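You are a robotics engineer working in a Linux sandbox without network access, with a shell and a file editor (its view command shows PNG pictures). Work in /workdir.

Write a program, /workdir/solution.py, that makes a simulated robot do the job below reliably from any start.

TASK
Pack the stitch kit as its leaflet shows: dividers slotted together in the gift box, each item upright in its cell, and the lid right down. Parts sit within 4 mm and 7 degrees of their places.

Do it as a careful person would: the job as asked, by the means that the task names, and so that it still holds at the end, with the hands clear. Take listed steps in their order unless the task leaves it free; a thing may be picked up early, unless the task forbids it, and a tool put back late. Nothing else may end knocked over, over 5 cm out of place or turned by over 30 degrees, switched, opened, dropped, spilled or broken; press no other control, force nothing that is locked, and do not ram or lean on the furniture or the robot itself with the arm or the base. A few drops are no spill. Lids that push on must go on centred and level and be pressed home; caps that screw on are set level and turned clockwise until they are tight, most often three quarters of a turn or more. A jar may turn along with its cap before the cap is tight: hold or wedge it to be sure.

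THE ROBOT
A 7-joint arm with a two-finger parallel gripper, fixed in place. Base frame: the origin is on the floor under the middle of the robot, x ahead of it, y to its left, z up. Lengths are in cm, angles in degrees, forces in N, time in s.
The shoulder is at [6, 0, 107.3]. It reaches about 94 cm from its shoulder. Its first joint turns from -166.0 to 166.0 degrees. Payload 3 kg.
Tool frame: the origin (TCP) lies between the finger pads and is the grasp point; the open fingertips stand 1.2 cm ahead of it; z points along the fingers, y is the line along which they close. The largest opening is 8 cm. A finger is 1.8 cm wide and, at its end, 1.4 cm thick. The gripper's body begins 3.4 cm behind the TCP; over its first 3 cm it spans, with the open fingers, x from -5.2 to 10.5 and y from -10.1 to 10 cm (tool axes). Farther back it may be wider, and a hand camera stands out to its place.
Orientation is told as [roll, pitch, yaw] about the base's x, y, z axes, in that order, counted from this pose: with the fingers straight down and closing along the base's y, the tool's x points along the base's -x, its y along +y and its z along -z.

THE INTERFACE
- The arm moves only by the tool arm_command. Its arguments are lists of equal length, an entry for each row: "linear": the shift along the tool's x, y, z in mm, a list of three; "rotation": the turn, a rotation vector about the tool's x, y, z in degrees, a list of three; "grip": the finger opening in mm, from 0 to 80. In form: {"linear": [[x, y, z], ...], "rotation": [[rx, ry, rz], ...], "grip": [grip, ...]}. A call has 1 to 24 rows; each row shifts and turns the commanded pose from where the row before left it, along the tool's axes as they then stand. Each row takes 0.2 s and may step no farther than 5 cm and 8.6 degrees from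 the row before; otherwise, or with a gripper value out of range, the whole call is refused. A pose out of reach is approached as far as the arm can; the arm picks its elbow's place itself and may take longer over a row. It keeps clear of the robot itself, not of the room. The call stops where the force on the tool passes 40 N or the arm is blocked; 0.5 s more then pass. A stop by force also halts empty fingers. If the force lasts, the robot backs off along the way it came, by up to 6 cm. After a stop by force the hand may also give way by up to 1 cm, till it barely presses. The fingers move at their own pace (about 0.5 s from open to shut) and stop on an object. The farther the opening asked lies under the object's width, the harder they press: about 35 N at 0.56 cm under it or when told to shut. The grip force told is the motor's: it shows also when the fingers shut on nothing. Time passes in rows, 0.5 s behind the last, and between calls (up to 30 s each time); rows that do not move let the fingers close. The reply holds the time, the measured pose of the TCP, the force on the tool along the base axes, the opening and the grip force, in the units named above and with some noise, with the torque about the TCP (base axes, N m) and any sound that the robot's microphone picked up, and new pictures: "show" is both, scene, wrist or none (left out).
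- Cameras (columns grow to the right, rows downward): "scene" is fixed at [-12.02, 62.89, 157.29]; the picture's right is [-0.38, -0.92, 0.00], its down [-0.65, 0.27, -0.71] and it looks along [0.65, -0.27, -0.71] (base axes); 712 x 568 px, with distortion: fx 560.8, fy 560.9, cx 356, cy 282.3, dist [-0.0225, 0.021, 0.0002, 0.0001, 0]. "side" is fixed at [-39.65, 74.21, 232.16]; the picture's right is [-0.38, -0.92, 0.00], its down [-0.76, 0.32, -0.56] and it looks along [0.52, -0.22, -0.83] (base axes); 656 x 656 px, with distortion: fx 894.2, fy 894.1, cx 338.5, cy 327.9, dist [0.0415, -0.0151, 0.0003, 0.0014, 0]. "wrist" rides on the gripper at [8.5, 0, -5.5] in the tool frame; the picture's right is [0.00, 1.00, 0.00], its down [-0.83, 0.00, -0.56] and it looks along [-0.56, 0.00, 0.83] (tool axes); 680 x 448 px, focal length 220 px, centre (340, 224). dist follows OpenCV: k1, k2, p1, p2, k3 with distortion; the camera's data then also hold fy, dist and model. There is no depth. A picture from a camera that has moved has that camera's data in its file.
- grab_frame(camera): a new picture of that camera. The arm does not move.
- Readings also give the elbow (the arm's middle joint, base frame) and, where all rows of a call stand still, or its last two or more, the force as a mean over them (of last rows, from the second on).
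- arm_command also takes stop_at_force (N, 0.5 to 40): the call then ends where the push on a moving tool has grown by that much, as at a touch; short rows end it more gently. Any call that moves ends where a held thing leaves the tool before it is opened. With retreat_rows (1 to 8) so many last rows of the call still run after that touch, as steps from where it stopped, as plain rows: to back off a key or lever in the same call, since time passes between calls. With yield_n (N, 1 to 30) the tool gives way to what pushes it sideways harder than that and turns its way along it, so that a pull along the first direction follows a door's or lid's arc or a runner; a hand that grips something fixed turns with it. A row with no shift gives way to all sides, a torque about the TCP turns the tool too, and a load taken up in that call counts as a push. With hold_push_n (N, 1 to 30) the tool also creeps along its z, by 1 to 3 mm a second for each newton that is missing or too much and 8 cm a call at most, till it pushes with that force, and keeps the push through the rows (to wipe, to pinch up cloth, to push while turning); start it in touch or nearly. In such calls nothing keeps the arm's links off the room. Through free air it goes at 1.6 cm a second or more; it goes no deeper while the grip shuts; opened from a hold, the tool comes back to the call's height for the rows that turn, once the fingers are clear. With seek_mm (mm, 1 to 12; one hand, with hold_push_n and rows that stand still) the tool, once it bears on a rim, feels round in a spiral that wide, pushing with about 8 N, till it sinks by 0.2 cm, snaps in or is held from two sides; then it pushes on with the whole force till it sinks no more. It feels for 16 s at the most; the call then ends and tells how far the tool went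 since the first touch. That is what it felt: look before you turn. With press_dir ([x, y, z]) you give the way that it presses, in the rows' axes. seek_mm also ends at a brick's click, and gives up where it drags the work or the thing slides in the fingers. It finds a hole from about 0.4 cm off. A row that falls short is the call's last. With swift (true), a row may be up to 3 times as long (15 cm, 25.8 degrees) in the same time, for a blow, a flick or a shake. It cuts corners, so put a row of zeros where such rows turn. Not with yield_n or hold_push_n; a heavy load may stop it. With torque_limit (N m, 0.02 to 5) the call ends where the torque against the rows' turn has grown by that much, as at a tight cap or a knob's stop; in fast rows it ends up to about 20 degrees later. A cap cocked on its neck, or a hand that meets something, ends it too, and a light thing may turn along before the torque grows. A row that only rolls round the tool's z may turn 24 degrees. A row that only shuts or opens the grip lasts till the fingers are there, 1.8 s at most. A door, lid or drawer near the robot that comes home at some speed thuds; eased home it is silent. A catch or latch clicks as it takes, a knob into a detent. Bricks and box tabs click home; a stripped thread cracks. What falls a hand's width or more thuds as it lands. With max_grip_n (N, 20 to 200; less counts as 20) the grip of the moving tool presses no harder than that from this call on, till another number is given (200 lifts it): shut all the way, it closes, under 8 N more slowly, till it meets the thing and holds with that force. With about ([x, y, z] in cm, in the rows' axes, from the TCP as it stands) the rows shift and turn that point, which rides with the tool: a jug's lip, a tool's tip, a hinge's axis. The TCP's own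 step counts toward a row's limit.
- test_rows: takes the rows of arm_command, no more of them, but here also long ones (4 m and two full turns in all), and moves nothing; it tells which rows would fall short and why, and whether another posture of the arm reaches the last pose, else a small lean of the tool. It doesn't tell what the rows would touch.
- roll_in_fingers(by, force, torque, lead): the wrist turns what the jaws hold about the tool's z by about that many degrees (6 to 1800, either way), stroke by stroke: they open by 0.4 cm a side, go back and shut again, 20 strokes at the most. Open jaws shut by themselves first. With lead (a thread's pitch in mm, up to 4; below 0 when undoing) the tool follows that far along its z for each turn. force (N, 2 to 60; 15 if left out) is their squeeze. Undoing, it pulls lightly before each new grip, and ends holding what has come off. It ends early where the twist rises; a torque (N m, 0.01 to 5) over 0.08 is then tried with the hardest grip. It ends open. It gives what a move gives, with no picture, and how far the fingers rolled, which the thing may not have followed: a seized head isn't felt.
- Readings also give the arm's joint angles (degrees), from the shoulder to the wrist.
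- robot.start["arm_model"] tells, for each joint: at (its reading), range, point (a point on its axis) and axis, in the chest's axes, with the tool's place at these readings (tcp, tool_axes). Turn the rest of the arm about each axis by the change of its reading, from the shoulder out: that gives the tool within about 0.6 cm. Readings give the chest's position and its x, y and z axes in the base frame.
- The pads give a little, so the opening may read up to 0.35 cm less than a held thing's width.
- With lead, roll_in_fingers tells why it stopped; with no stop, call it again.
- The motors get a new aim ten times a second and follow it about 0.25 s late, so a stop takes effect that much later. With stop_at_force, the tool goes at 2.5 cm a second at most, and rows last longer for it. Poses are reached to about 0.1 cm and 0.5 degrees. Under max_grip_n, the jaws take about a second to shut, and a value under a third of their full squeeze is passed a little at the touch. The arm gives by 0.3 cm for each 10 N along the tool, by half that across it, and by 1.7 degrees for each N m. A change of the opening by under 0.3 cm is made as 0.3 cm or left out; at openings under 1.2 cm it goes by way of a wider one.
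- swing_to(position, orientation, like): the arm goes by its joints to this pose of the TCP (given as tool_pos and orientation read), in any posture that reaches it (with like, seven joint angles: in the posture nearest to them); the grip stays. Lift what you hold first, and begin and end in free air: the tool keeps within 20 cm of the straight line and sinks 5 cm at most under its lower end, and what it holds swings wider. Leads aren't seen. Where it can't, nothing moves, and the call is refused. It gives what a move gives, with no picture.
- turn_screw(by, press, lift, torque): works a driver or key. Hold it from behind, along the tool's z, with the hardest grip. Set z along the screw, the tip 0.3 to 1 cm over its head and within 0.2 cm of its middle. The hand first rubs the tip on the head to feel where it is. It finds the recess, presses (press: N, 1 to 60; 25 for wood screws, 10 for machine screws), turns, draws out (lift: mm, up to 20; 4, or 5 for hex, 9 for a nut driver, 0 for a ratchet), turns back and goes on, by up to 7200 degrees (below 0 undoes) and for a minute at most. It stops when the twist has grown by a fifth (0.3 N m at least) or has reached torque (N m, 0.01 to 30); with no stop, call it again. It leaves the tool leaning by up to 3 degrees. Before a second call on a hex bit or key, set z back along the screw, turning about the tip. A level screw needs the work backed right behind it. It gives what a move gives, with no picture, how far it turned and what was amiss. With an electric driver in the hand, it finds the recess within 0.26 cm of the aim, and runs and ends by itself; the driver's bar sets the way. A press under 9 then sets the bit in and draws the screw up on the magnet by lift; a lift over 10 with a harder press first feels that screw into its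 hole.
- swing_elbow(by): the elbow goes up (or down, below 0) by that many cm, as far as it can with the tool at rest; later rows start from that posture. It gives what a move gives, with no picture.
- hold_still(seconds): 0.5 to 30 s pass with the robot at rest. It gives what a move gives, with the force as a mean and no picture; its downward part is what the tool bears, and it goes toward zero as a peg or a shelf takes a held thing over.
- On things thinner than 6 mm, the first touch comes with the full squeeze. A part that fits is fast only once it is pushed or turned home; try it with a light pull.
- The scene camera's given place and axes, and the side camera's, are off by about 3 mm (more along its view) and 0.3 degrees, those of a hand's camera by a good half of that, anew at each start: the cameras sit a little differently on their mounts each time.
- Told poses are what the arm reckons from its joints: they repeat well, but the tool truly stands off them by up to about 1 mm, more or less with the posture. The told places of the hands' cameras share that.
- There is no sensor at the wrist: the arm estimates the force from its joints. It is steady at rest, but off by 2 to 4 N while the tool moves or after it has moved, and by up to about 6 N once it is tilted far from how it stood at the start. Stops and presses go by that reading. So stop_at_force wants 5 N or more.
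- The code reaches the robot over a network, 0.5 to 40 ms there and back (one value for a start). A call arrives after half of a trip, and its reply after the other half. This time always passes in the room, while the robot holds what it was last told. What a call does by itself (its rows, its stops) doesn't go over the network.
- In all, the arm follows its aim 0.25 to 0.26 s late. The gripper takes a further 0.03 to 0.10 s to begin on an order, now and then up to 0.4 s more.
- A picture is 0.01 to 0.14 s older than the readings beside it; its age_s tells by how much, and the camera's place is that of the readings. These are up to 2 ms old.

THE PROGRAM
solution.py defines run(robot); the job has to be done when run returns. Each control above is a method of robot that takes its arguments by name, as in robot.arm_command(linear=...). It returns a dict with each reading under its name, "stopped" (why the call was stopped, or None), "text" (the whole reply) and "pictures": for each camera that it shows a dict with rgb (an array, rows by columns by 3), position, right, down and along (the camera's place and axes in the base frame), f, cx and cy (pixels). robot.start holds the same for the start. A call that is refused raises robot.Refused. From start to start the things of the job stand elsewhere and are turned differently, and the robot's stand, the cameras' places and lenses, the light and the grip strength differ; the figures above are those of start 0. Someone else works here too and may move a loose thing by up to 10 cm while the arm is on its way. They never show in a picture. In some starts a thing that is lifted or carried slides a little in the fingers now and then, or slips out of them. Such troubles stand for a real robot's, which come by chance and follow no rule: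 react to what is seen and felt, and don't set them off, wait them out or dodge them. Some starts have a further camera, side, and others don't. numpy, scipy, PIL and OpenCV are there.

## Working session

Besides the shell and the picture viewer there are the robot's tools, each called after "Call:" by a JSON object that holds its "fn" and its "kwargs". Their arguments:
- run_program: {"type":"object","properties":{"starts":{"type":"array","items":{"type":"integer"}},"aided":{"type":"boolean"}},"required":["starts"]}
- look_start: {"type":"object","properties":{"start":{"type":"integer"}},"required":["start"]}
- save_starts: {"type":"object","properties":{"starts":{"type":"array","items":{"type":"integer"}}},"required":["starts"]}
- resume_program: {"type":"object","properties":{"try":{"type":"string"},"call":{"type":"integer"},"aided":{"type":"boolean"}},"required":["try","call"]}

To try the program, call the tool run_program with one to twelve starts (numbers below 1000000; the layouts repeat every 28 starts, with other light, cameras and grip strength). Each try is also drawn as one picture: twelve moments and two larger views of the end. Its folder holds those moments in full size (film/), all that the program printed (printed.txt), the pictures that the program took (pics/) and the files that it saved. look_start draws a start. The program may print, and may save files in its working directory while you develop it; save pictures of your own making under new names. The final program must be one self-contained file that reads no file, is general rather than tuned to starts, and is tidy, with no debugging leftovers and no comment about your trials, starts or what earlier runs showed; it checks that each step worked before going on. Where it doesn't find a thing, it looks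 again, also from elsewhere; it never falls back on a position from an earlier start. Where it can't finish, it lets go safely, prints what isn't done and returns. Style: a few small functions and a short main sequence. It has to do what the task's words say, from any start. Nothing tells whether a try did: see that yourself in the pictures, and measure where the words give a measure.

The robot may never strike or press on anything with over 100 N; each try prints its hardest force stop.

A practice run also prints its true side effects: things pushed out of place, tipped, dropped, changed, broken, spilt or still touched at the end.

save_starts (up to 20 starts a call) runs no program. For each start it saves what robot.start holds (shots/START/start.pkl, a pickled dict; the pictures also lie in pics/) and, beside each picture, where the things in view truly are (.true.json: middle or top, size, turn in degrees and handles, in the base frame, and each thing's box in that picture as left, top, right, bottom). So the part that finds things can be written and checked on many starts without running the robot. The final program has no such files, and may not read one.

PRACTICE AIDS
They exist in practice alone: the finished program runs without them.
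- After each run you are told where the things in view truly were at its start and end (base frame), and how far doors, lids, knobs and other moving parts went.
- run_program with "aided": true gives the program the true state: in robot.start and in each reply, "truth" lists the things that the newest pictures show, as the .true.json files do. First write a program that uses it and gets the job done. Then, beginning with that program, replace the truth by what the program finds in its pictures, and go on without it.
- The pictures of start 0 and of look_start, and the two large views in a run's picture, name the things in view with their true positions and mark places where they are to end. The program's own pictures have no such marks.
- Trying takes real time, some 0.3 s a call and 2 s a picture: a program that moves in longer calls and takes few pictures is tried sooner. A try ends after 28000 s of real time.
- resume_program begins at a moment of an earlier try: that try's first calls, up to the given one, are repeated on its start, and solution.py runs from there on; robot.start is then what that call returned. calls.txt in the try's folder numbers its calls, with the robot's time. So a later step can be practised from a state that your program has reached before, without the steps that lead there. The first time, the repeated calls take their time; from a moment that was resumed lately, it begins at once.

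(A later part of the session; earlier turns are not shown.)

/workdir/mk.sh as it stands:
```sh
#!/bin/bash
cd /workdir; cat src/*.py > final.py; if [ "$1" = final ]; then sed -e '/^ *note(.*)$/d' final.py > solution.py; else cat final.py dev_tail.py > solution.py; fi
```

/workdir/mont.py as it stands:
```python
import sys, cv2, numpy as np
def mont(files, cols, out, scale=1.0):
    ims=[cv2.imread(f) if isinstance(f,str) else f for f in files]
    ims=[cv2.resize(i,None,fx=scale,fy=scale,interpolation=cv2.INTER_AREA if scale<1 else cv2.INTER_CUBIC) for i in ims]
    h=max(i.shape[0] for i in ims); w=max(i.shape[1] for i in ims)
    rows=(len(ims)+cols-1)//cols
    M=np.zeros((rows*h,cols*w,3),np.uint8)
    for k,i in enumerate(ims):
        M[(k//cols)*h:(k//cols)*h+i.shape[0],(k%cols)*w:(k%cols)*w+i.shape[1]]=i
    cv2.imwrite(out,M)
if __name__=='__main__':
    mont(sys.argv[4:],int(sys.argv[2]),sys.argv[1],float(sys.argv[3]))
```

```bash
cd /workdir; cat src/50_arm.py src/60_moves.py
```

```text
# ---------------------------------------------------------------- the arm

DOWN = turn(Y, 180)
CAMERA_MOUNT = shift(8.5, 0, -5.5) @ turn(Y, -34.22) @ turn(Z, 90)
TIP = 1.2    # the fingertips stand this far ahead of the TCP
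FINGER_HULLS = [corners((-0.9, 0.9), (0, 1.4), (-0.55, 1.0)),
                np.vstack([corners((-0.9, 0.9), (0.8, 1.4), [-0.55]), corners((-1.05, 1.05), (1.0, 2.65), [-2.3])]),
                corners((-1.05, 1.05), (0, 2.65), (-3.5, -2.3))]
PALM_HULL = corners((-2, 2), (-10.2, 10.2), (-5, -3.4))
FINGER = np.vstack([corners(span(-0.9, 0.9, 0.3), span(0, 1.4, 0.28), [TIP]),
                    *(corners(span(-x, x, 0.6), (y - 1.4, y), [z]) for x, y, z in (
                        (0.9, 1.4, 0.6), (0.9, 1.4, 0), (0.9, 1.4, -0.55), (0.95, 1.7, -1), (1, 2, -1.4),
                        (1, 2.3, -1.85), (1.05, 2.65, -2.3), (1.05, 2.65, -3)))])
# the rest of the hand as balls: x, y, z and radius
BALLS = np.vstack([np.insert(points, 3, radius, axis=1) for points, radius in (
    (corners((-1.2, 1.2), span(-9.4, 9.4, 1.2), [-4.4]), 1.1), (corners([0], span(-7.5, 7.5, 2.5), [-7.5]), 3.2),
    (corners((-4.6, -3), span(-3, 3, 1.5), [-4.7]), 0.8), (corners((6, 8, 9.8), (-1.6, 0, 1.6), [-4.8]), 0.8),
    (corners([10], (-1, 1), [-6.5]), 1.5), (corners([0], [0], span(-27, -11, 4)), 5.8))])


def hand_pose(point, yaw, lean=(0, 0, 0)):
    """The tool pointing down with the camera looking along yaw, then leant by a rotation vector."""
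    return shift(*point) @ turn(lean) @ turn(Z, yaw) @ DOWN


def yaw_and_lean(pose):
    """The inverse of hand_pose, with the yaw in the range over which the wrist turns."""
    lean = swing(-Z, pose[:3, 2])
    middle = heading(spot(pose) - SHOULDER) + 45
    yaw = heading((inv(lean) @ pose @ DOWN)[:3, 0])
    return (yaw - middle + 180) % 360 - 180 + middle, rotation_vector(lean)


def wrist_of(poses):
    """Where the wrist joint is: behind the tool, and beside its axis towards the shoulder."""
    axis = poses[..., :3, 2]
    behind = spot(poses) - 20.7 * axis
    inward = SHOULDER - behind
    return behind + 8.8 * unit(inward - (inward * axis).sum(-1, keepdims=True) * axis)


def in_reach(poses):
    """Whether the arm need not stretch fully, nor turn its last joint to the end."""
    axis, across = poses[..., :3, 2], poses[..., :3, 0]
    looking = across[..., 2:] * axis / (axis[..., 2:] - 1.001) - across
    twist = (heading(looking.T) - heading((wrist_of(poses) - SHOULDER).T) - 45 + 180) % 360 - 180
    return (norm(wrist_of(poses) - SHOULDER, axis=-1) < 70.7) & (np.abs(twist) < 138) & (axis[..., 2] < -0.4)


def path_between(start, goal, step):
    """Poses from start to goal, near enough to each other for one row each."""
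    a, b = (np.hstack([spot(pose), *yaw_and_lean(pose)]) for pose in (start, goal))
    count = int(max(norm((b - a)[:3]) / step, (abs(b[3] - a[3]) + norm((b - a)[4:])) / 8.2)) + 1
    return [hand_pose(p[:3], p[3], p[4:]) for p in np.linspace(a, b, count + 1)[1:]]


def backed(hand, distance):
    """The hand drawn back upward, along its pads."""
    return shift(*distance * unit(Z - hand[2, 1] * hand[:3, 1])) @ hand


class Arm:
    """Moves the tool to poses in the base frame and takes calibrated wrist pictures."""

    def __init__(self, robot):
        self.robot, self.grip, self.mount, self.gains = robot, 8.0, CAMERA_MOUNT, None
        self.read(robot.start)
        self.aim = self.pose
        self.bias = spot(self.pose - told_camera(robot.start["pictures"]["wrist"]) @ inv(CAMERA_MOUNT))

    def read(self, reply):
        self.reply, self.width = reply, reply["gripper_width"]
        self.pose = shift(*reply["tool_pos"])
        self.pose[:3, :3] = Rotation.from_euler("xyz", reply["orientation"], degrees=True).as_matrix() @ DOWN[:3, :3]

    def move(self, *goals, grip=None, step=4.5, rest=0, show="none", **options):
        """Go through the goals; returns whether the last was reached without a stop."""
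        self.grip = self.grip if grip is None else float(np.clip(grip, 0, 8))
        poses = [self.aim]
        for goal in goals:
            poses += path_between(poses[-1], goal, step)
        rows = [inv(a) @ b for a, b in zip(poses, poses[1:])] + [np.eye(4)] * rest
        for first in range(0, len(rows), 24):
            chunk = rows[first:first + 24]
            self.read(self.robot.arm_command(
                linear=[(10 * spot(row)).tolist() for row in chunk],
                rotation=[rotation_vector(row).tolist() for row in chunk], grip=[10 * self.grip] * len(chunk),
                show=show if first + 24 >= len(rows) else "none", **options))
            if self.reply["stopped"] or any(key.startswith("out of reach") for key in self.reply):
                self.aim = self.pose
                return False
        self.aim = poses[-1]
        return True

        self.move(grip=opening, rest=3)

    def trim(self, goal, step=1.0, **options):
        """Go to a goal nearby, making up for what the tool stands off its aim."""
        self.aim = self.pose
        return self.move(goal, step=step, rest=2, **options)

    def touch(self, goal, force=8):
        """Go slowly towards a goal and stop at a touch; returns how far the tool is then above it."""
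        self.trim(goal, 0.4, stop_at_force=force)
        return self.pose[2, 3] - goal[2, 3]

    def look(self, *goals, grip=None):
        """Go through the goals, come to rest and take a wrist picture."""
        self.move(*goals, grip=grip, rest=2, show="wrist")
        if "wrist" not in (self.reply.get("pictures") or {}):
            self.move(rest=1, show="wrist")
        picture = self.reply["pictures"]["wrist"]
        self.pose = shift(*self.bias) @ told_camera(picture) @ inv(CAMERA_MOUNT)
        view = View(picture, self.pose @ self.mount, self.gains)
        view.hide(apply(self.pose, PALM_HULL))
        for hull, side in itertools.product(FINGER_HULLS, (-1, 1)):
            view.hide(apply(self.pose, (hull + self.width / 2 * Y) * (1, side, 1)))
        return view

    def calibrate(self):
        """Find how the camera sits on the hand from where the open pads show; returns whether they showed well."""
        self.move(grip=8, rest=3, show="wrist")
        view = View(self.reply["pictures"]["wrist"], CAMERA_MOUNT)
        share, seen_at = fit([view], Pads(self.width), np.eye(4), (0.3, 0.3, 0.3, 0.1, 0.1, 0.15), (12, 9, 6, 4, 3, 2, 2))
        note("calibrated", share, pv(seen_at))
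        self.mount = inv(seen_at) @ CAMERA_MOUNT
        return share > 0.85


# ---------------------------------------------------------------- looking, carrying and taking hold

SURVEY = [(-32, -5), (-20, -17), (-3, -3), (12, -20), (27, -6)]    # camera places in the frame of the box
PLAY = 0.8                                                          # how much wider than a thing the fingers open
IN_FINGERS = np.array([0.3, 0.02, 0.3, 0.1, 4, 0.1])


def grip_at(point, slant):
    """The hand in a part's frame: at a point, closing along y, its camera raised by a slant about y."""
    return shift(*point) @ turn(Y, slant) @ DOWN


class Worker:
    """The arm at the bench. load is the part in the fingers, and grip the hand's pose in that part's frame."""

    def __init__(self, robot):
        self.arm, self.bench = Arm(robot), Bench()
        self.load = self.grip = None

    def room(self, hands, opening, *but):
        """For each hand pose, its least distance from the things; far below zero if it is out of reach."""
        room, usable = np.full(len(hands), -99.0), in_reach(hands)
        finger = FINGER + opening / 2 * Y
        points = apply(hands[usable], np.vstack([finger, finger * (1, -1, 1), BALLS[:, :3]]))
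        points = np.concatenate([points, wrist_of(hands[usable])[:, None]], axis=1)
        radii = np.concatenate([np.zeros(2 * len(finger)), BALLS[:, 3], [7]])
        room[usable] = (self.bench.clearance(points, self.load, *but) - radii).min(1)
        return room

    def first_free(self, hands, opening, margin):
        """The first of some hand poses that leaves a margin, or None."""
        for some in np.array_split(hands, len(hands) // 40 + 1):
            free = self.room(some, opening) > margin
            if free.any():
                return some[free.argmax()]
        return None

    def route(self, goal):
        """Poses that lead to a goal high enough to clear the box, and round the leaflet."""
        def raised(hand):
            points = [FINGER, BALLS[:, :3] + BALLS[:, 3:] * -hand[2, :3]]
            if self.load is not None:
                points += [apply(inv(self.grip), hull) for hull in self.load.hulls()]
            lowest = apply(hand, np.vstack(points))[:, 2].min()
            return shift(z=max(0, self.bench.box.pose[2, 3] + 2.2 - lowest)) @ hand

        start, end = raised(self.arm.aim), raised(goal)
        inward = shift(*12 * unit((SHOULDER - spot(self.bench.box.pose)) * (1, 1, 0)))
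        routes = [[start, end], [start, inward @ start, end], [start, inward @ end, end],
                  [start, inward @ start, inward @ end, end]]
        rooms = [self.room(np.array(sum((path_between(a, b, 4) for a, b in zip(poses, poses[1:])), [])), 0)
                 for poses in routes]
        return routes[np.argmax([min(room[room > -99].min(initial=1), 1) for room in rooms])] + [goal]

    def look(self, hand, grip=None):
        return self.arm.look(*self.route(hand), grip=grip)

    def look_down(self, point, height, leans=(0, -15)):
        """A picture from above a point, or from as near there as the hand can get."""
        ahead, inward = heading(self.bench.box.pose[:3, 1]), unit((SHOULDER - point) * (1, 1, 0))
        turns = np.array([turn(Z, ahead + yaw) @ turn(Y, lean) @ DOWN @ shift(*-spot(CAMERA_MOUNT))
                          for lean in leans for yaw in (0, 45, -45, 90, -80, 135, 170)])
        eyes = point + height * Z + np.outer((0.12 * height, 0.12 * height + 3, 8, 13, 20), inward)
        hand = self.first_free(placed(eyes, turns), 8, 1)
        if hand is None:
            raise Unfinished("the camera cannot be brought there")
        view = self.look(hand, None if self.load else 8)
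        return view.without([self.carried()] if self.load else [])

    def carried(self):
        self.load.pose = self.arm.pose @ inv(self.grip)
        return self.load

    def survey_views(self, turn_of_look=0):
        """Pictures of the whole bench; each turn takes them from other places."""
        bench, aside = self.bench, 5 * np.array([np.sin(2.1 * turn_of_look), np.cos(2.1 * turn_of_look) - 1])
        frame = bench.box.pose if bench.mat.pose is None else bench.mat.pose @ shift(0, 1.6, Box.height)
        return [self.look_down(spot(frame @ shift(*(place + aside))), 23, (20, 0)) for place in SURVEY]

    def look_for(self, part):
        """Survey the bench till a part is found, and take in where the other loose things are now."""
        bench = self.bench
        for turn_of_look in (1, 2, 0):
            views = self.survey_views(turn_of_look)
            loose = [bench.lid, *bench.dividers, *bench.items]
            bench.survey(views, [bench.box] + [other for other in loose if other not in (*bench.packed, self.load)])
            if part.pose is not None:
                return
        raise Unfinished(f"the {part.name} cannot be found")

    def take(self, part, plan):
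        """Take hold of a part and lift it. plan gives the turn about the part's z, and the grip after that turn."""
        arm, bench, opening = self.arm, self.bench, part.thickness + PLAY
        for _ in range(7):
            if part.pose is None:
                self.look_for(part)
            spin, grip, askew = plan(part)
            part.pose = expected = part.pose @ spin
            if not bench.follow([self.look(backed(expected @ askew @ grip, 6), 8)], part):
                part.pose = None
                continue
            part.pose = nearest_alike(part, expected)
            hand = part.pose @ askew @ grip
            if norm(spot(part.pose - expected)) > 0.8 or self.room(hand[None], opening, part)[0] < -0.15:
                continue
            arm.move(backed(hand, 5), grip=opening)
            arm.move(backed(hand, 3.2), rest=2)
            short = arm.touch(hand, 10)
            if short < 0.35:
                arm.set_grip(0)
            note("take", part.name, short, arm.width, pv(grip @ DOWN))
            if short < 0.35 and self.holds(part):
                held = inv(arm.pose) @ part.pose
                held = swing(held[:3, 1], Y) @ held
                self.load, self.grip = part, inv(shift(y=-held[1, 3]) @ held)
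                bench.packed = [other for other in bench.packed if other is not part]
                arm.move(shift(z=3.5) @ arm.aim, step=1.2)
                return
            arm.move(grip=opening, rest=2)
            arm.move(backed(arm.aim, 5), step=2)
        raise Unfinished(f"the {part.name} cannot be taken")

    def holds(self, part):
        return max(0.1, part.thickness - 0.7) < self.arm.width < part.thickness + 0.2

    def check_load(self, view):
        """See whether the load is still held, and how it has slid; returns whether it is."""
        part = self.carried()
        if not self.holds(part):
            note("SLIPPED", part.name)
            self.load = part.pose = None
            return False
        if not isinstance(part, Divider):
            as_taken = fit([view], part, part.pose, IN_FINGERS / 6)
            slid = refit([view], part, climb([view], part, part.pose, IN_FINGERS), IN_FINGERS)
            as_taken = as_taken[0] * likeness([view], part, as_taken[1][None])[0], as_taken[1]
            pose = best([(1.12 * as_taken[0], as_taken[1]), slid])[1]
            note("held", as_taken[0], pv(inv(part.pose) @ as_taken[1]), slid[0], pv(inv(part.pose) @ slid[1]))
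            self.grip = inv(pose) @ self.arm.pose
        return True

    def bring(self, place):
        """Carry the load to a hand pose by the box, which place gives, till a picture there shows the box unmoved.

        Returns whether the load is still held.
        """
        bench = self.bench
        for _ in range(5):
            view, before = self.look(place()), bench.box.pose
            if not self.check_load(view):
                return False
            if not bench.follow([view.without([self.carried()])], bench.box):
                self.look_for(bench.box)
            elif norm(spot(bench.box.pose - before)) < 0.6:
                return True
        raise Unfinished("the box does not stay in view")

    def let_go(self, extra=0.55):
        """Open a little and draw the fingers off; the part is taken to be where it was held."""
        self.carried()
        self.arm.set_grip(self.arm.width + extra)
        self.load = None
        self.arm.move(backed(self.arm.aim, 3), step=1)

    def parking(self, item, grip):
        """A hand pose that stands an item on a free spot of the mat, as upright as the grip allows, and its tilt."""
        bench = self.bench
        points = bench.grid(2, -5)
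        free = np.minimum(bench.clearance(points + 1.5 * Z, item, bench.mat), 7) * ~bench.in_box(points)
        points = points[np.argsort(np.abs(norm(points - SHOULDER, axis=1) - 66) / 10 - free)[:9:4]]
        for tilt in (0, 6, 12, 18, 24, 90):
            poses = placed(points, yaws(30, 360) @ item.resting(tilt * np.sign(grip[0, 2])))
            rooms = self.room(poses @ grip, item.thickness + 2, item)
            if rooms.max() > 0.3:
                return poses[np.argmax(np.minimum(rooms, 2) - np.abs(poses[:, 2, 3]) * 0)] @ grip, tilt
        return None, 180

    def park(self):
        """Stand the item that is held on the mat."""
        item, arm = self.load, self.arm
        for _ in range(2):
            hand, tilt = self.parking(item, self.grip)
            if hand is None:
                raise Unfinished(f"there is no room to put down the {item.name}")
            if not self.check_load(self.look(shift(z=4) @ hand)):
                return
        hand, tilt = self.parking(item, self.grip)
        arm.move(shift(z=1) @ hand, rest=2)
        short = arm.touch(shift(z=-0.15) @ hand, 6)
        note("park", item.name, tilt, short)
        self.let_go(2)
        if tilt < 45:
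            item.pose = shift(*self.bench.ground(spot(item.pose)[None])[0]) @ item.resting(0)


def nearest_alike(part, pose):
    """The part's pose, turned about its own axis in a way that changes nothing, to be most like another pose."""
    turns = part.pose @ (yaws(1, 360) if isinstance(part, Item) else yaws(180, 360))
    if "cream" in part.skin:
        turns = np.concatenate([turns, turns @ turn(X, 180)])
    return turns[np.argmax((turns[:, :3, :3] * pose[:3, :3]).sum((1, 2)))]
```

```bash
cd /workdir; cat src/70_job.py; cat off.py t8.py
```

```text
# ---------------------------------------------------------------- the steps of the job

SLANTS = (0, -8, 8, -16, 16)
STRAIGHT = np.eye(4)


def look_round(worker, robot):
    """Find the box in the room's cameras, then everything on the bench in the wrist camera."""
    arm, bench = worker.arm, worker.bench
    views = [View(picture) for name, picture in robot.start["pictures"].items() if name != "wrist"]
    others = ([arm.look(turn(Z, yaw) @ hand_pose((50, 0, 118), 0))] for yaw in (45, 0, -45, 90))
    if not any(bench.spot_box(some, 80 * Z, 100, [0]) for some in itertools.chain([views[:1], views], others)):
        raise Unfinished("the box cannot be found")
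    for x in (0, -12, 12):
        arm.move(bench.box.pose @ hand_pose((x, -8, 17), 90, (-20, 0, 0)))
        if arm.calibrate():
            break
    views = worker.survey_views()
    if not bench.spot_box(views, spot(bench.box.pose), 12.5, (-3, 0, 3)):
        raise Unfinished("the box cannot be found")
    beside_box = apply(bench.box.pose, corners((-22, -19, -16, 16), span(-12, 10, 2), [-Box.height]))
    arm.gains = grey_gains(np.concatenate([view.colours_at(beside_box) for view in views]))
    for view in views:
        view.balance(arm.gains)
    bench.spot_furniture(views)
    note("box", pv(bench.box.pose), "mat", pv(inv(bench.box.pose) @ bench.mat.pose), "leaflet", pv(inv(bench.box.pose) @ bench.leaflet.pose), arm.gains)
    bench.survey(views, [bench.lid, *bench.dividers, *bench.items])


def inspect(worker, part, slack):
    """Look straight down at a part's seat; returns whether the part shows there, and its pose in the seat's frame."""
    bench = worker.bench
    aside = 3 * bench.seat(part)[:3, 1] * isinstance(part, Divider)
    view = worker.look_down(spot(bench.seat(part)) + aside, 14)
    bench.follow([view], bench.box)
    score, pose = refit([view], part, bench.seat(part), slack)
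    note("inspect", part.name, score, pv(inv(bench.seat(part)) @ pose))
    part.pose = pose
    return score > FOUND, inv(bench.seat(part)) @ pose


def divider_plan(worker, divider):
    """The long divider is held in the middle, a short one beside its slot."""
    offsets = (0,) if divider.half_length > 6 else (2.6, -2.6)
    for slant, offset in itertools.product(SLANTS, offsets):
        grip = grip_at((offset, 0, 1.3), slant)
        rooms = worker.room(divider.pose @ yaws(180, 360) @ grip, divider.thickness + PLAY, divider)
        if rooms.max() > 0.1 and divider_seat(worker, divider, grip) is not None:
            return yaws(180, 360)[np.argmax(rooms)], grip, STRAIGHT
    raise Unfinished(f"the {divider.name} is out of reach")


def divider_seat(worker, part, grip):
    """The part's seat, turned end for end if the hand needs that; None if the hand cannot get there."""
    seats = worker.bench.seat(part) @ yaws(180, 360)
    usable = in_reach(seats @ grip) & in_reach(seats @ turn(Z, 22) @ grip) & (worker.room(seats @ grip, 1.2, part) > 0)
    return seats[usable.argmax()] if usable.any() else None


def slot_in(worker, divider):
    """Lower the held divider askew between the walls, square it, and push it down; returns whether it got there."""
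    arm = worker.arm

    def hand(height, yaw=0):
        seat = divider_seat(worker, divider, worker.grip)
        if seat is None:
            raise Unfinished("the box is out of reach")
        return seat @ shift(z=height) @ turn(Z, yaw) @ worker.grip

    entered = 2.5 if divider.half_length > 6 else 3.55
    if not worker.bring(lambda: hand(5.4, 22)) or arm.touch(hand(entered, 22)) > 0.25:
        return False
    view = arm.look(hand(entered))
    if not worker.check_load(view) or not worker.bench.follow([view.without([worker.carried()])], worker.bench.box):
        return False
    arm.trim(hand(entered - 0.2))
    short = arm.touch(hand(-0.2))
    if 0.45 < short < 1.7:
        short = arm.touch(hand(-0.2), 18)
    note("slot", short, pv(inv(hand(0)) @ arm.pose))
    return short < 0.6


def pack_divider(worker, divider):
    arm, bench = worker.arm, worker.bench
    for _ in range(4):
        worker.take(divider, lambda part: divider_plan(worker, part))
        stand = divider.pose
        if slot_in(worker, divider):
            worker.let_go(1.0)
            seen, error = inspect(worker, divider, (0.2, 0.2, 0.2, 2, 1, 1))
            if seen and norm(spot(error)) < 0.35 and tilt_of(error) < 5:
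                bench.packed.append(divider)
                return
            divider.pose = divider.pose if seen else None
        elif worker.load:
            arm.move(shift(z=3) @ arm.aim, step=1)
            arm.move(*worker.route(stand @ shift(z=2) @ worker.grip), rest=2)
            arm.touch(stand @ worker.grip)
            worker.let_go(1.0)
            divider.pose = stand
    raise Unfinished(f"the {divider.name} does not go in")


def top_grip(item, slant):
    """The fingers take just the top of an item, as they cannot follow it into its cell."""
    return grip_at((0, 0, item.half_height + TIP - (1.0 if item.radius < 1 else 0.75)), slant)


def release_pose(worker, item, grip):
    """The lowest hand pose over an item's seat at which the fingers can open, or None."""
    turns = np.array([turn(Z, yaw) for yaw in (90, 0, 180, 270)])
    hands = worker.bench.seat(item) @ placed(np.outer(span(0.1, 3.4, 0.1), Z), turns) @ grip
    free = worker.room(hands, item.thickness + 0.45, item) > 0.12
    return hands[free.argmax()] if free.any() else None


def item_plan(worker, item):
    """Take an upright item by its top if that serves; else in the way that stands it best on the mat."""
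    if "cream" in item.skin and item.pose[2, 2] < 0.5:    # a spool's ends are alike; it has toppled off the mat's edge
        further = worker.bench.mat.inset(apply(item.pose, np.outer((1, -1), Z)))
        item.pose = item.pose @ turn(X, 180 * (further[0] > further[1] if item.pose[2, 2] > -0.5 else 1))
    spins, opening = yaws(15, 360), item.thickness + PLAY
    spins = inv(item.pose) @ shift(*spot(item.pose)) @ turn(Z, heading(item.pose[:3, 2] + 1e-3 * worker.bench.box.pose[:3, 0])) @ turn(Y, tilt_of(item.pose)) @ spins
    options = []
    for slant in SLANTS if tilt_of(item.pose) < 4 else ():
        grip = top_grip(item, slant)
        rooms = worker.room(item.pose @ spins @ grip, opening, item)
        if rooms.max() > -0.1 and release_pose(worker, item, grip) is not None:
            ease = np.minimum(rooms, 0.8) - 0.1 * (item.pose @ spins)[:, :2, 0] @ unit(SHOULDER - spot(item.pose))[:2]
            options.append((abs(slant) / 4 + 40 * max(0.25 - rooms.max(), 0), spins[ease.argmax()], grip))
            if options[-1][0] < 1:
                break
    if not options:
        for slant, rise in itertools.product(range(-130, 131, 7), (0.2, 0.7, 1.2)):
            grip = grip_at((0, 0, min(rise * max(item.half_height, 1.1), item.half_height + 0.2)), slant)
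            hands = item.pose @ spins @ grip
            rooms = worker.room(hands, opening, item) - 3 * np.abs(hands[:, 2, 1] * (tilt_of(item.pose) > 45))
            if rooms.max() > 0.1:
                cost = worker.parking(item, grip)[1] + abs(slant) / 7 + 4 * rise + 20 * max(0.4 - rooms.max(), 0)
                options.append((10 + cost, spins[rooms.argmax()], grip))
    if not options:
        raise Unfinished(f"the fingers cannot get at the {item.name}")
    cost, spin, grip = min(options, key=lambda option: option[0])
    note("plan", item.name, cost, len(options))
    worker.direct = cost < 10 or not len(options) or any(np.allclose(grip, top_grip(item, slant)) for slant in SLANTS)
    return spin, grip, STRAIGHT


def drop_in(worker, item):
    """Lower the held item into its cell as far as the fingers go, and let it down."""
    def hand():
        pose = release_pose(worker, item, worker.grip)
        if pose is None:
            raise Unfinished(f"the {item.name}'s cell is out of reach")
        return pose

    def hover():
        pose = hand()
        return shift(z=worker.bench.box.pose[2, 3] + 1.2 + item.half_height - (pose @ inv(worker.grip))[2, 3]) @ pose

    if worker.bring(hover):
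        worker.arm.trim(hover())
        short = worker.arm.touch(hand())
        note("drop", item.name, short, pv(inv(worker.bench.seat(item)) @ worker.carried().pose))
        if short < 0.5:
            worker.let_go()
            return True
        worker.arm.move(hover(), step=1)
        worker.park()
    return False


def nudge(worker, item):
    """Slide a low item to its seat with the shut fingertips on its top."""
    arm, bench = worker.arm, worker.bench
    way = (spot(bench.seat(item)) - spot(item.pose)) * (1, 1, 0)
    start = shift(*spot(item.pose) - 0.5 * way + (item.half_height + TIP) * Z)
    hands = start @ turn(Z, heading(bench.box.pose[:3, 1])) @ yaws(90, 360) @ DOWN
    hand = hands[np.argmax(np.minimum(worker.room(hands, 0, item), 0.4))]
    arm.move(*worker.route(shift(z=3.5) @ hand), grip=0, rest=2)
    if abs(arm.touch(shift(z=-0.12) @ hand, 5)) < 0.3:
        arm.move(shift(*way) @ arm.aim, step=0.15, rest=2)
    arm.move(shift(z=4) @ arm.aim, step=1)


def seated(worker, item):
    """Whether an item is seen to stand on its seat; one that is a little off is slid there first."""
    for _ in range(3):
        seen, error = inspect(worker, item, UPRIGHT)
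        if seen and norm(spot(error)) < 0.28:
            return True
        if not seen or item.half_height > 1.2 or norm(spot(error)) > 1.8:
            break
        nudge(worker, item)
    item.pose = item.pose if seen else None
    return False


def pack_item(worker, item):
    for _ in range(6):
        worker.take(item, lambda part: item_plan(worker, part))
        if not worker.direct:
            worker.park()
        elif drop_in(worker, item) and seated(worker, item):
            worker.bench.packed.append(item)
            return
    raise Unfinished(f"the {item.name} does not go in")


def lid_plan(worker, lid):
    """Take the lid by its knot, leaning the hand as little as the reach allows."""
    leans = sorted(itertools.product(range(-16, 41, 8), range(-28, 29, 4)), key=lambda lean: abs(lean[0]) + 2 * abs(lean[1]))
    for slant, roll in leans:
        grip, askew = grip_at((0, 0, 1.45), slant), shift(z=1.45) @ turn(X, roll) @ shift(z=-1.45)
        rooms = worker.room(lid.pose @ yaws(180, 360) @ askew @ grip, lid.thickness + PLAY, lid)
        if rooms.max() > 0.5 and divider_seat(worker, lid, grip) is not None:
            note("lid plan", slant, roll)
            return yaws(180, 360)[rooms.argmax()], grip, askew
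    raise Unfinished("the lid is out of reach")


def put_lid_on(worker):
    arm, bench, lid = worker.arm, worker.bench, worker.bench.lid

    def hand(*offset):
        seat = divider_seat(worker, lid, worker.grip)
        if seat is None:
            raise Unfinished("the box is out of reach")
        return seat @ shift(*offset) @ worker.grip

    for x, y in ((0, 0), (0, 0), (0, 0.15), (0, -0.15), (0.15, 0), (-0.15, 0), (0, 0)):
        if not worker.load:
            worker.take(lid, lambda part: lid_plan(worker, part))
        if not worker.bring(lambda: hand(11, 0, 4.5)):
            continue
        arm.move(hand(x, y, 3), rest=2)
        arm.trim(hand(x, y, 2.2))
        short = arm.touch(hand(x, y, -0.3), 10)
        note("lid", short, pv(inv(hand(0, 0, 0)) @ arm.pose))
        if short > 1.1:
            arm.move(hand(x, y, 4), step=1)
            continue
        arm.touch(hand(x, y, -1.0), 22)
        worker.let_go(1.2)
        score, lid.pose = refit([worker.look_down(spot(bench.box.pose @ shift(y=-8)), 16)], lid, bench.seat(lid), (0.3, 0.3, 0.3, 1, 1, 1))
        note("lid on", score, pv(inv(bench.seat(lid)) @ lid.pose))
        if score > FOUND and norm(spot(lid.pose - bench.seat(lid))) < 0.4 and tilt_of(lid.pose) < 1.5:
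            return
    raise Unfinished("the lid does not go down")


def run(robot):
    worker = Worker(robot)
    try:
        look_round(worker, robot)
        for divider in worker.bench.dividers:
            pack_divider(worker, divider)
        for item in worker.bench.items:
            pack_item(worker, item)
        put_lid_on(worker)
        print("The kit is packed.")
    except Unfinished as trouble:
        print(f"Not done: {trouble}.")
    worker.arm.move(shift(z=8) @ worker.arm.aim, grip=8)
"""dev: offline views of a run"""
import geo,importlib,sys,cv2,numpy as np
import solution as S
from solution import *
from mont import mont
def runviews(d):
    L=geo.runlog(d); P=geo.runpics(d); out={}; k=0; mount=CAMERA_MOUNT
    r0=L[0][2]
    pose0=shift(*r0['tool_pos'])@DOWN; bias=spot(pose0-told_camera(P[0])@inv(CAMERA_MOUNT))
    cal=False
    for i,(n,a,r) in enumerate(L):
        if 'wrist' not in r['pictures']: continue
        p=P[k]; k+=1
        assert np.allclose(p['position'],r['pictures']['wrist']['position'],atol=.02),(i,k)
        p.update({x:r['pictures']['wrist'][x] for x in ('position','right','down','along')})
        out[i]=(p,r)
    bq=0
    for i,(p,r) in list(out.items())[:6]:
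        if r['gripper_width']>7.9:
            q,s=fit([View(p,CAMERA_MOUNT)],Pads(r['gripper_width']),np.eye(4),(0.3,0.3,0.3,0.1,0.1,0.15),(12,9,6,4,3,2,2))
            if q>bq: bq=q; mount=inv(s)@CAMERA_MOUNT
    V={}
    for i,(p,r) in out.items():
        pose=shift(*bias)@told_camera(p)@inv(CAMERA_MOUNT); v=View(p,pose@mount); v.hide(apply(pose,PALM_HULL))
        for part,side in itertools.product(FINGER_HULLS,(-1,1)): v.hide(apply(pose,(part+r['gripper_width']/2*Y)*(1,side,1)))
        v.tool=pose; v.truth=r.get('truth'); v.width=r['gripper_width']; V[i]=v
    return V
def tp(t): return shift(*t['centre'])@turn(Z,t['yaw'])
def tr(v,name): return [tp(t) for t in v.truth if name in t['name']][0]
def draw(v,things,k=2,crop=None,flip=True):
    im=cv2.resize(v.rgb[...,::-1].astype(np.uint8),None,fx=k,fy=k,interpolation=cv2.INTER_CUBIC); A=[]
    for part,pose in things:
        P=v.project(apply(pose,part.edges(local(pose,v.eye))[:,0])); A.append(P)
        for p in np.clip(P,-99,2000): cv2.circle(im,tuple(np.round((p+.5)*k-.5).astype(int)),1,(255,0,255),-1)
    if crop:
        P=np.concatenate(A); a=np.maximum(P.min(0)-crop,0)*k; b=(P.max(0)+crop)*k; im=im[int(a[1]):int(b[1]),int(a[0]):int(b[0])]
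    return np.ascontiguousarray(im[::-1,::-1] if flip else im)
np.set_printoptions(precision=2,suppress=True,linewidth=160)
def pv(T): return np.r_[T[:3,3],rotation_vector(T)]
def prep(d,idx=slice(1,4)):
    V=runviews(d); T=geo.runlog(d)[0][2]['truth']; views=[V[k] for k in list(V)[idx]]
    b=Bench(); tb=tp(T[0])@shift(z=2.3); b.box.pose=tb
    ring=apply(b.box.pose,corners(span(-25,25,2),span(-14,10,2),[-4.6])); ring=ring[b.box.distance(ring)>3]
    g=grey_gains(np.concatenate([v.colours_at(ring) for v in views]))
    for v in V.values(): v.balance(g)
    b.mat.pose=tb@shift(0,-1.6,-4.6)
    return V,T,views,b
def crop(v,part,pose,col,k=4,m=28):
    c=v.project(spot(pose)).round().astype(int)
    if not(0<c[0]<680 and 0<c[1]<448): return np.zeros((2*m*k,4*m*k,3),np.uint8)
    im=draw(v,[(part,pose)],k,flip=False); mp=cv2.resize(cv2.cvtColor(np.uint8(255*v.colour(col)*v.clear),cv2.COLOR_GRAY2BGR),None,fx=k,fy=k)
    f=lambda a:cv2.getRectSubPix(a,(2*m*k,2*m*k),tuple((c*k).astype(float)))[::-1,::-1]
    return np.hstack([f(im),f(mp)])
from off import *
import time,sys
NAME={'pin tin':'pin tin','tape measure':'tape','bead pot':'pot'}
scores={}
def note(*a):
    if a[0]=='found': scores[a[1]]=a[2]
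S.note=note
ims=[]
for d in sys.argv[1:]:
    V=runviews(d); T=geo.runlog(d)[0][2]['truth']; views=[V[k] for k in list(V)[1:4]]
    t0=time.time(); b=Bench(); tb=tp(T[0])@shift(z=2.3)
    sc=View(geo.runpics(d,'scene')[0]); b.spot_box([sc],np.array([0,0,80.]),100,[0])
    b.spot_box(views,spot(b.box.pose),5,(-3,0,3))
    ring=apply(b.box.pose,corners(span(-25,25,2),span(-14,10,2),[-4.6])); ring=ring[b.box.distance(ring)>3]
    g=grey_gains(np.concatenate([v.colours_at(ring) for v in views]))
    for v in views: v.balance(g)
    b.spot_furniture(views)
    print(d,'box',pv(inv(tb)@b.box.pose)[[0,1,2,5]],'mat',pv(inv(tb)@b.mat.pose)[[0,1,2,5]],'leaf',pv(inv(tb)@b.leaflet.pose)[[0,1,5]],g,round(time.time()-t0,1))
    b.survey(views,[b.lid,*b.dividers,*b.items])
    print('  lid',round(scores['lid'],2),pv(inv(tb)@b.lid.pose)[[0,1,5]],'div',[round(scores[k],2) for k in('long divider','short divider')],[None if p.pose is None else tuple(local(tb,spot(p.pose))[:2].round(1).tolist()) for p in b.dividers],round(time.time()-t0,1))
    out=[]
    for p in b.items:
        t=[x for x in T if all(w in x['name'] for w in p.name.split())]
        if p.pose is None: out.append(f"{p.name} MISSING {scores[p.name]:.2f}"); continue
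        out.append(f"{p.name.split()[0]} {scores[p.name]:.2f} e{norm(spot(p.pose)-t[0]['centre']) if t else -1:.1f} t{tilt_of(p.pose):.0f}/{t[0]['tilt'] if t else ''}")
    print('  ','; '.join(out))
    ims.append(draw(views[0],[(p,p.pose) for p in [b.mat,b.box,b.lid,*b.dividers,*b.items] if p.pose is not None],1))
mont(ims,2,'v/a.png')
```

View /workdir/start0/pics/000_scene.png

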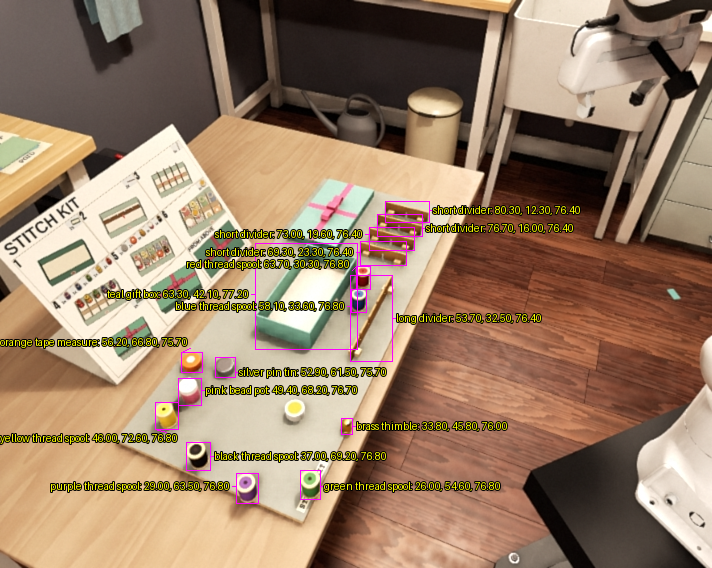

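```bash
cd /workdir; cat geo.py mont.py moves.py; ls runs; ./mk.sh; python3 -c "import solution"
```

```text
import numpy as np, cv2, json, pickle
def unproj(c, px):
    px=np.atleast_2d(np.array(px,float))
    K=np.array([[c['f'],0,c['cx']],[0,c.get('fy',c['f']),c['cy']],[0,0,1]])
    n=cv2.undistortPoints(px[:,None],K,np.array(c.get('dist',np.zeros(5)),float))[:,0]
    return n[:,:1]*np.array(c['right'])+n[:,1:]*np.array(c['down'])+np.array(c['along'])
def onz(c,px,z):
    d=unproj(c,px); p=np.array(c['position'])
    return p+d*((z-p[2])/d[:,2:])
def proj(c,P):
    P=np.atleast_2d(P)-np.array(c['position'])
    q=np.stack([P@np.array(c['right']),P@np.array(c['down']),P@np.array(c['along'])],-1)
    x,y=q[...,0]/q[...,2],q[...,1]/q[...,2]
    if 'dist' in c:
        k1,k2,p1,p2,k3=c['dist']; r=x*x+y*y; s=1+r*(k1+r*(k2+r*k3))
        x,y=x*s+2*p1*x*y+p2*(r+2*x*x), y*s+p1*(r+2*y*y)+2*p2*x*y
    return np.stack([c['f']*x+c['cx'],c.get('fy',c['f'])*y+c['cy']],-1)
def tri(cs,pxs):
    A=np.zeros((3,3));b=np.zeros(3)
    for c,p in zip(cs,pxs):
        d=unproj(c,p)[0]; d/=np.linalg.norm(d); M=np.eye(3)-np.outer(d,d); A+=M; b+=M@np.array(c['position'])
    return np.linalg.solve(A,b)
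def start(s): return pickle.load(open(f'/workdir/shots/{s}/start.pkl','rb'))
def loadpic(f):
    c=json.load(open(f[:-4]+'.json')); c['rgb']=cv2.imread(f)[...,::-1].copy()
    for k in ('position','right','down','along'): c[k]=np.array(c[k])
    return c
import glob
def runpics(d,cam='wrist'):
    return [loadpic(f) for f in sorted(glob.glob(f'/workdir/runs/{d}/pics/*_{cam}.png'))]
def runlog(d): return pickle.load(open(f'/workdir/runs/{d}/log.pkl','rb'))
import sys, cv2, numpy as np
def mont(files, cols, out, scale=1.0):
    ims=[cv2.imread(f) if isinstance(f,str) else f for f in files]
    ims=[cv2.resize(i,None,fx=scale,fy=scale,interpolation=cv2.INTER_AREA if scale<1 else cv2.INTER_CUBIC) for i in ims]
    h=max(i.shape[0] for i in ims); w=max(i.shape[1] for i in ims)
    rows=(len(ims)+cols-1)//cols
    M=np.zeros((rows*h,cols*w,3),np.uint8)
    for k,i in enumerate(ims):
        M[(k//cols)*h:(k//cols)*h+i.shape[0],(k%cols)*w:(k%cols)*w+i.shape[1]]=i
    cv2.imwrite(out,M)
if __name__=='__main__':
    mont(sys.argv[4:],int(sys.argv[2]),sys.argv[1],float(sys.argv[3]))
import geo,sys,numpy as np
def moves(d,names=('teal gift box',),thr=.15):
    L=geo.runlog(d); last={}
    for i,(n,k,r) in enumerate(L):
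        for x in r.get('truth') or []:
            if x['name'] not in names: continue
            c=np.array(x['centre'])
            if x['name'] in last and np.linalg.norm(c-last[x['name']])>thr: print(d,i,r['t'],x['name'],np.round(c-last[x['name']],1),x['yaw'],x['tilt'],r['tool_pos'])
            last[x['name']]=c
if __name__=='__main__':
    for d in sys.argv[1:]: moves(d)
003_start26
004_start0
005_start0
006_start1
006_start18
006_start26
006_start27
006_start5
006_start8
007_start20
008_start1
008_start16
008_start19
008_start5
```

Call:
{"fn": "run_program", "kwargs": {"starts": [2,3], "aided": true}}

```text
start 2: the program ran to its end; ended at 413 s after 194 calls; force stops 1, the hardest at 40 N; side effects: none; picture: runs/009_start2/film.png
truly, at the start (base frame, cm): teal gift box middle [59.8, 38.5, 77.2], turned -45.0 degrees; long divider middle [49.9, 28.6, 76.4], turned -44.0 degrees; short divider middle [65.6, 19.6, 76.4], turned 46.0 degrees; short divider middle [69.3, 15.9, 76.4], turned 46.0 degrees; short divider middle [73.0, 12.3, 76.4], turned 46.0 degrees; short divider middle [76.7, 8.7, 76.4], turned 46.0 degrees; red thread spool middle [40.2, 67.5, 76.8], turned -160.0 degrees; yellow thread spool middle [23.2, 54.8, 76.8], turned -149.0 degrees; green thread spool middle [35.7, 44.9, 76.8], turned 20.0 degrees; blue thread spool middle [74.7, 37.5, 76.8], turned -137.0 degrees; purple thread spool middle [32.1, 62.4, 76.8], turned 151.0 degrees; black thread spool middle [37.1, 60.7, 76.8], turned 127.0 degrees; pink bead pot middle [44.5, 57.7, 76.7], turned -177.0 degrees; brass thimble middle [51.5, 64.5, 76.0], turned 96.0 degrees; orange tape measure middle [25.2, 46.1, 75.7], turned 138.0 degrees;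 silver pin tin middle [41.3, 52.3, 75.7], turned 121.0 degrees
truly, at the end (base frame, cm): teal gift box middle [59.4, 38.4, 77.2], turned -45.0 degrees; long divider middle [59.4, 38.4, 76.8], turned -45.0 degrees; short divider middle [57.8, 39.8, 76.8], turned 46.0 degrees; short divider middle [61.0, 36.9, 76.8], turned 46.0 degrees; short divider middle [54.8, 42.9, 76.8], turned 45.0 degrees; short divider middle [64.0, 33.9, 76.8], turned 45.0 degrees; red thread spool middle [55.3, 46.3, 77.2], turned -175.0 degrees; yellow thread spool middle [58.3, 43.3, 77.2], turned -179.0 degrees; green thread spool middle [61.3, 40.3, 77.2], turned 5.0 degrees; blue thread spool middle [64.4, 37.1, 77.2], turned -122.0 degrees; purple thread spool middle [67.6, 34.0, 77.2], turned 166.0 degrees; black thread spool middle [37.1, 60.7, 76.8], turned 127.0 degrees; pink bead pot middle [44.5, 57.7, 76.7], turned -177.0 degrees; brass thimble middle [57.6, 36.5, 76.4], turned 82.0 degrees; orange tape measure middle [60.5, 33.4, 76.1], turned 123.0 degrees; silver pin tin middle [54.2, 39.2, 76.1], turned 106.0 degrees
Not done: the fingers cannot get at the thimble.

start 3: the program ran to its end; ended at 568 s after 246 calls; force stops 0; side effects: none; picture: runs/009_start3/film.png
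truly, at the start (base frame, cm): teal gift box middle [52.7, 45.6, 77.2], turned -45.0 degrees; long divider middle [43.1, 36.1, 76.4], turned -45.0 degrees; short divider middle [58.7, 26.9, 76.4], turned 45.0 degrees; short divider middle [62.4, 23.2, 76.4], turned 45.0 degrees; short divider middle [66.0, 19.5, 76.4], turned 45.0 degrees; short divider middle [69.7, 15.8, 76.4], turned 45.0 degrees; red thread spool middle [55.5, 30.6, 76.8], turned -112.0 degrees; yellow thread spool middle [44.0, 29.8, 76.8], turned -172.0 degrees; green thread spool middle [31.6, 72.9, 76.8], turned 47.0 degrees; blue thread spool middle [43.8, 65.6, 76.8], turned 46.0 degrees; purple thread spool middle [33.0, 49.4, 76.8], turned -151.0 degrees; black thread spool middle [38.0, 70.9, 76.8], turned -90.0 degrees; pink bead pot middle [24.9, 69.4, 76.7], turned -133.0 degrees; brass thimble middle [37.1, 78.5, 76.0], turned 115.0 degrees; orange tape measure middle [17.7, 66.4, 75.7], turned 80.0 degrees; silver pin tin middle [36.0, 37.4, 75.7], turned 124.0 degrees
truly, at the end (base frame, cm): teal gift box middle [52.8, 45.4, 77.2], turned -45.0 degrees; long divider middle [52.9, 45.4, 76.8], turned -45.0 degrees; short divider middle [54.4, 43.9, 76.8], turned 45.0 degrees; short divider middle [48.3, 50.0, 76.8], turned 45.0 degrees; short divider middle [51.3, 47.0, 76.8], turned 45.0 degrees; short divider middle [57.4, 40.8, 76.8], turned 45.0 degrees; red thread spool middle [48.7, 53.3, 77.2], turned -97.0 degrees; yellow thread spool middle [51.8, 50.4, 77.2], turned -172.0 degrees; green thread spool middle [54.7, 47.3, 77.2], turned 17.0 degrees; blue thread spool middle [57.7, 44.4, 77.2], turned 32.0 degrees; purple thread spool middle [60.8, 41.4, 77.2],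 turned -166.0 degrees; black thread spool middle [56.9, 37.4, 77.2], turned -105.0 degrees; pink bead pot middle [44.8, 49.6, 77.1], turned -163.0 degrees; brass thimble middle [50.9, 43.5, 76.4], turned -121.0 degrees; orange tape measure middle [53.9, 40.4, 76.1], turned 55.0 degrees; silver pin tin middle [36.0, 37.4, 75.7], turned 124.0 degrees
Not done: the white tin cannot be found.
```

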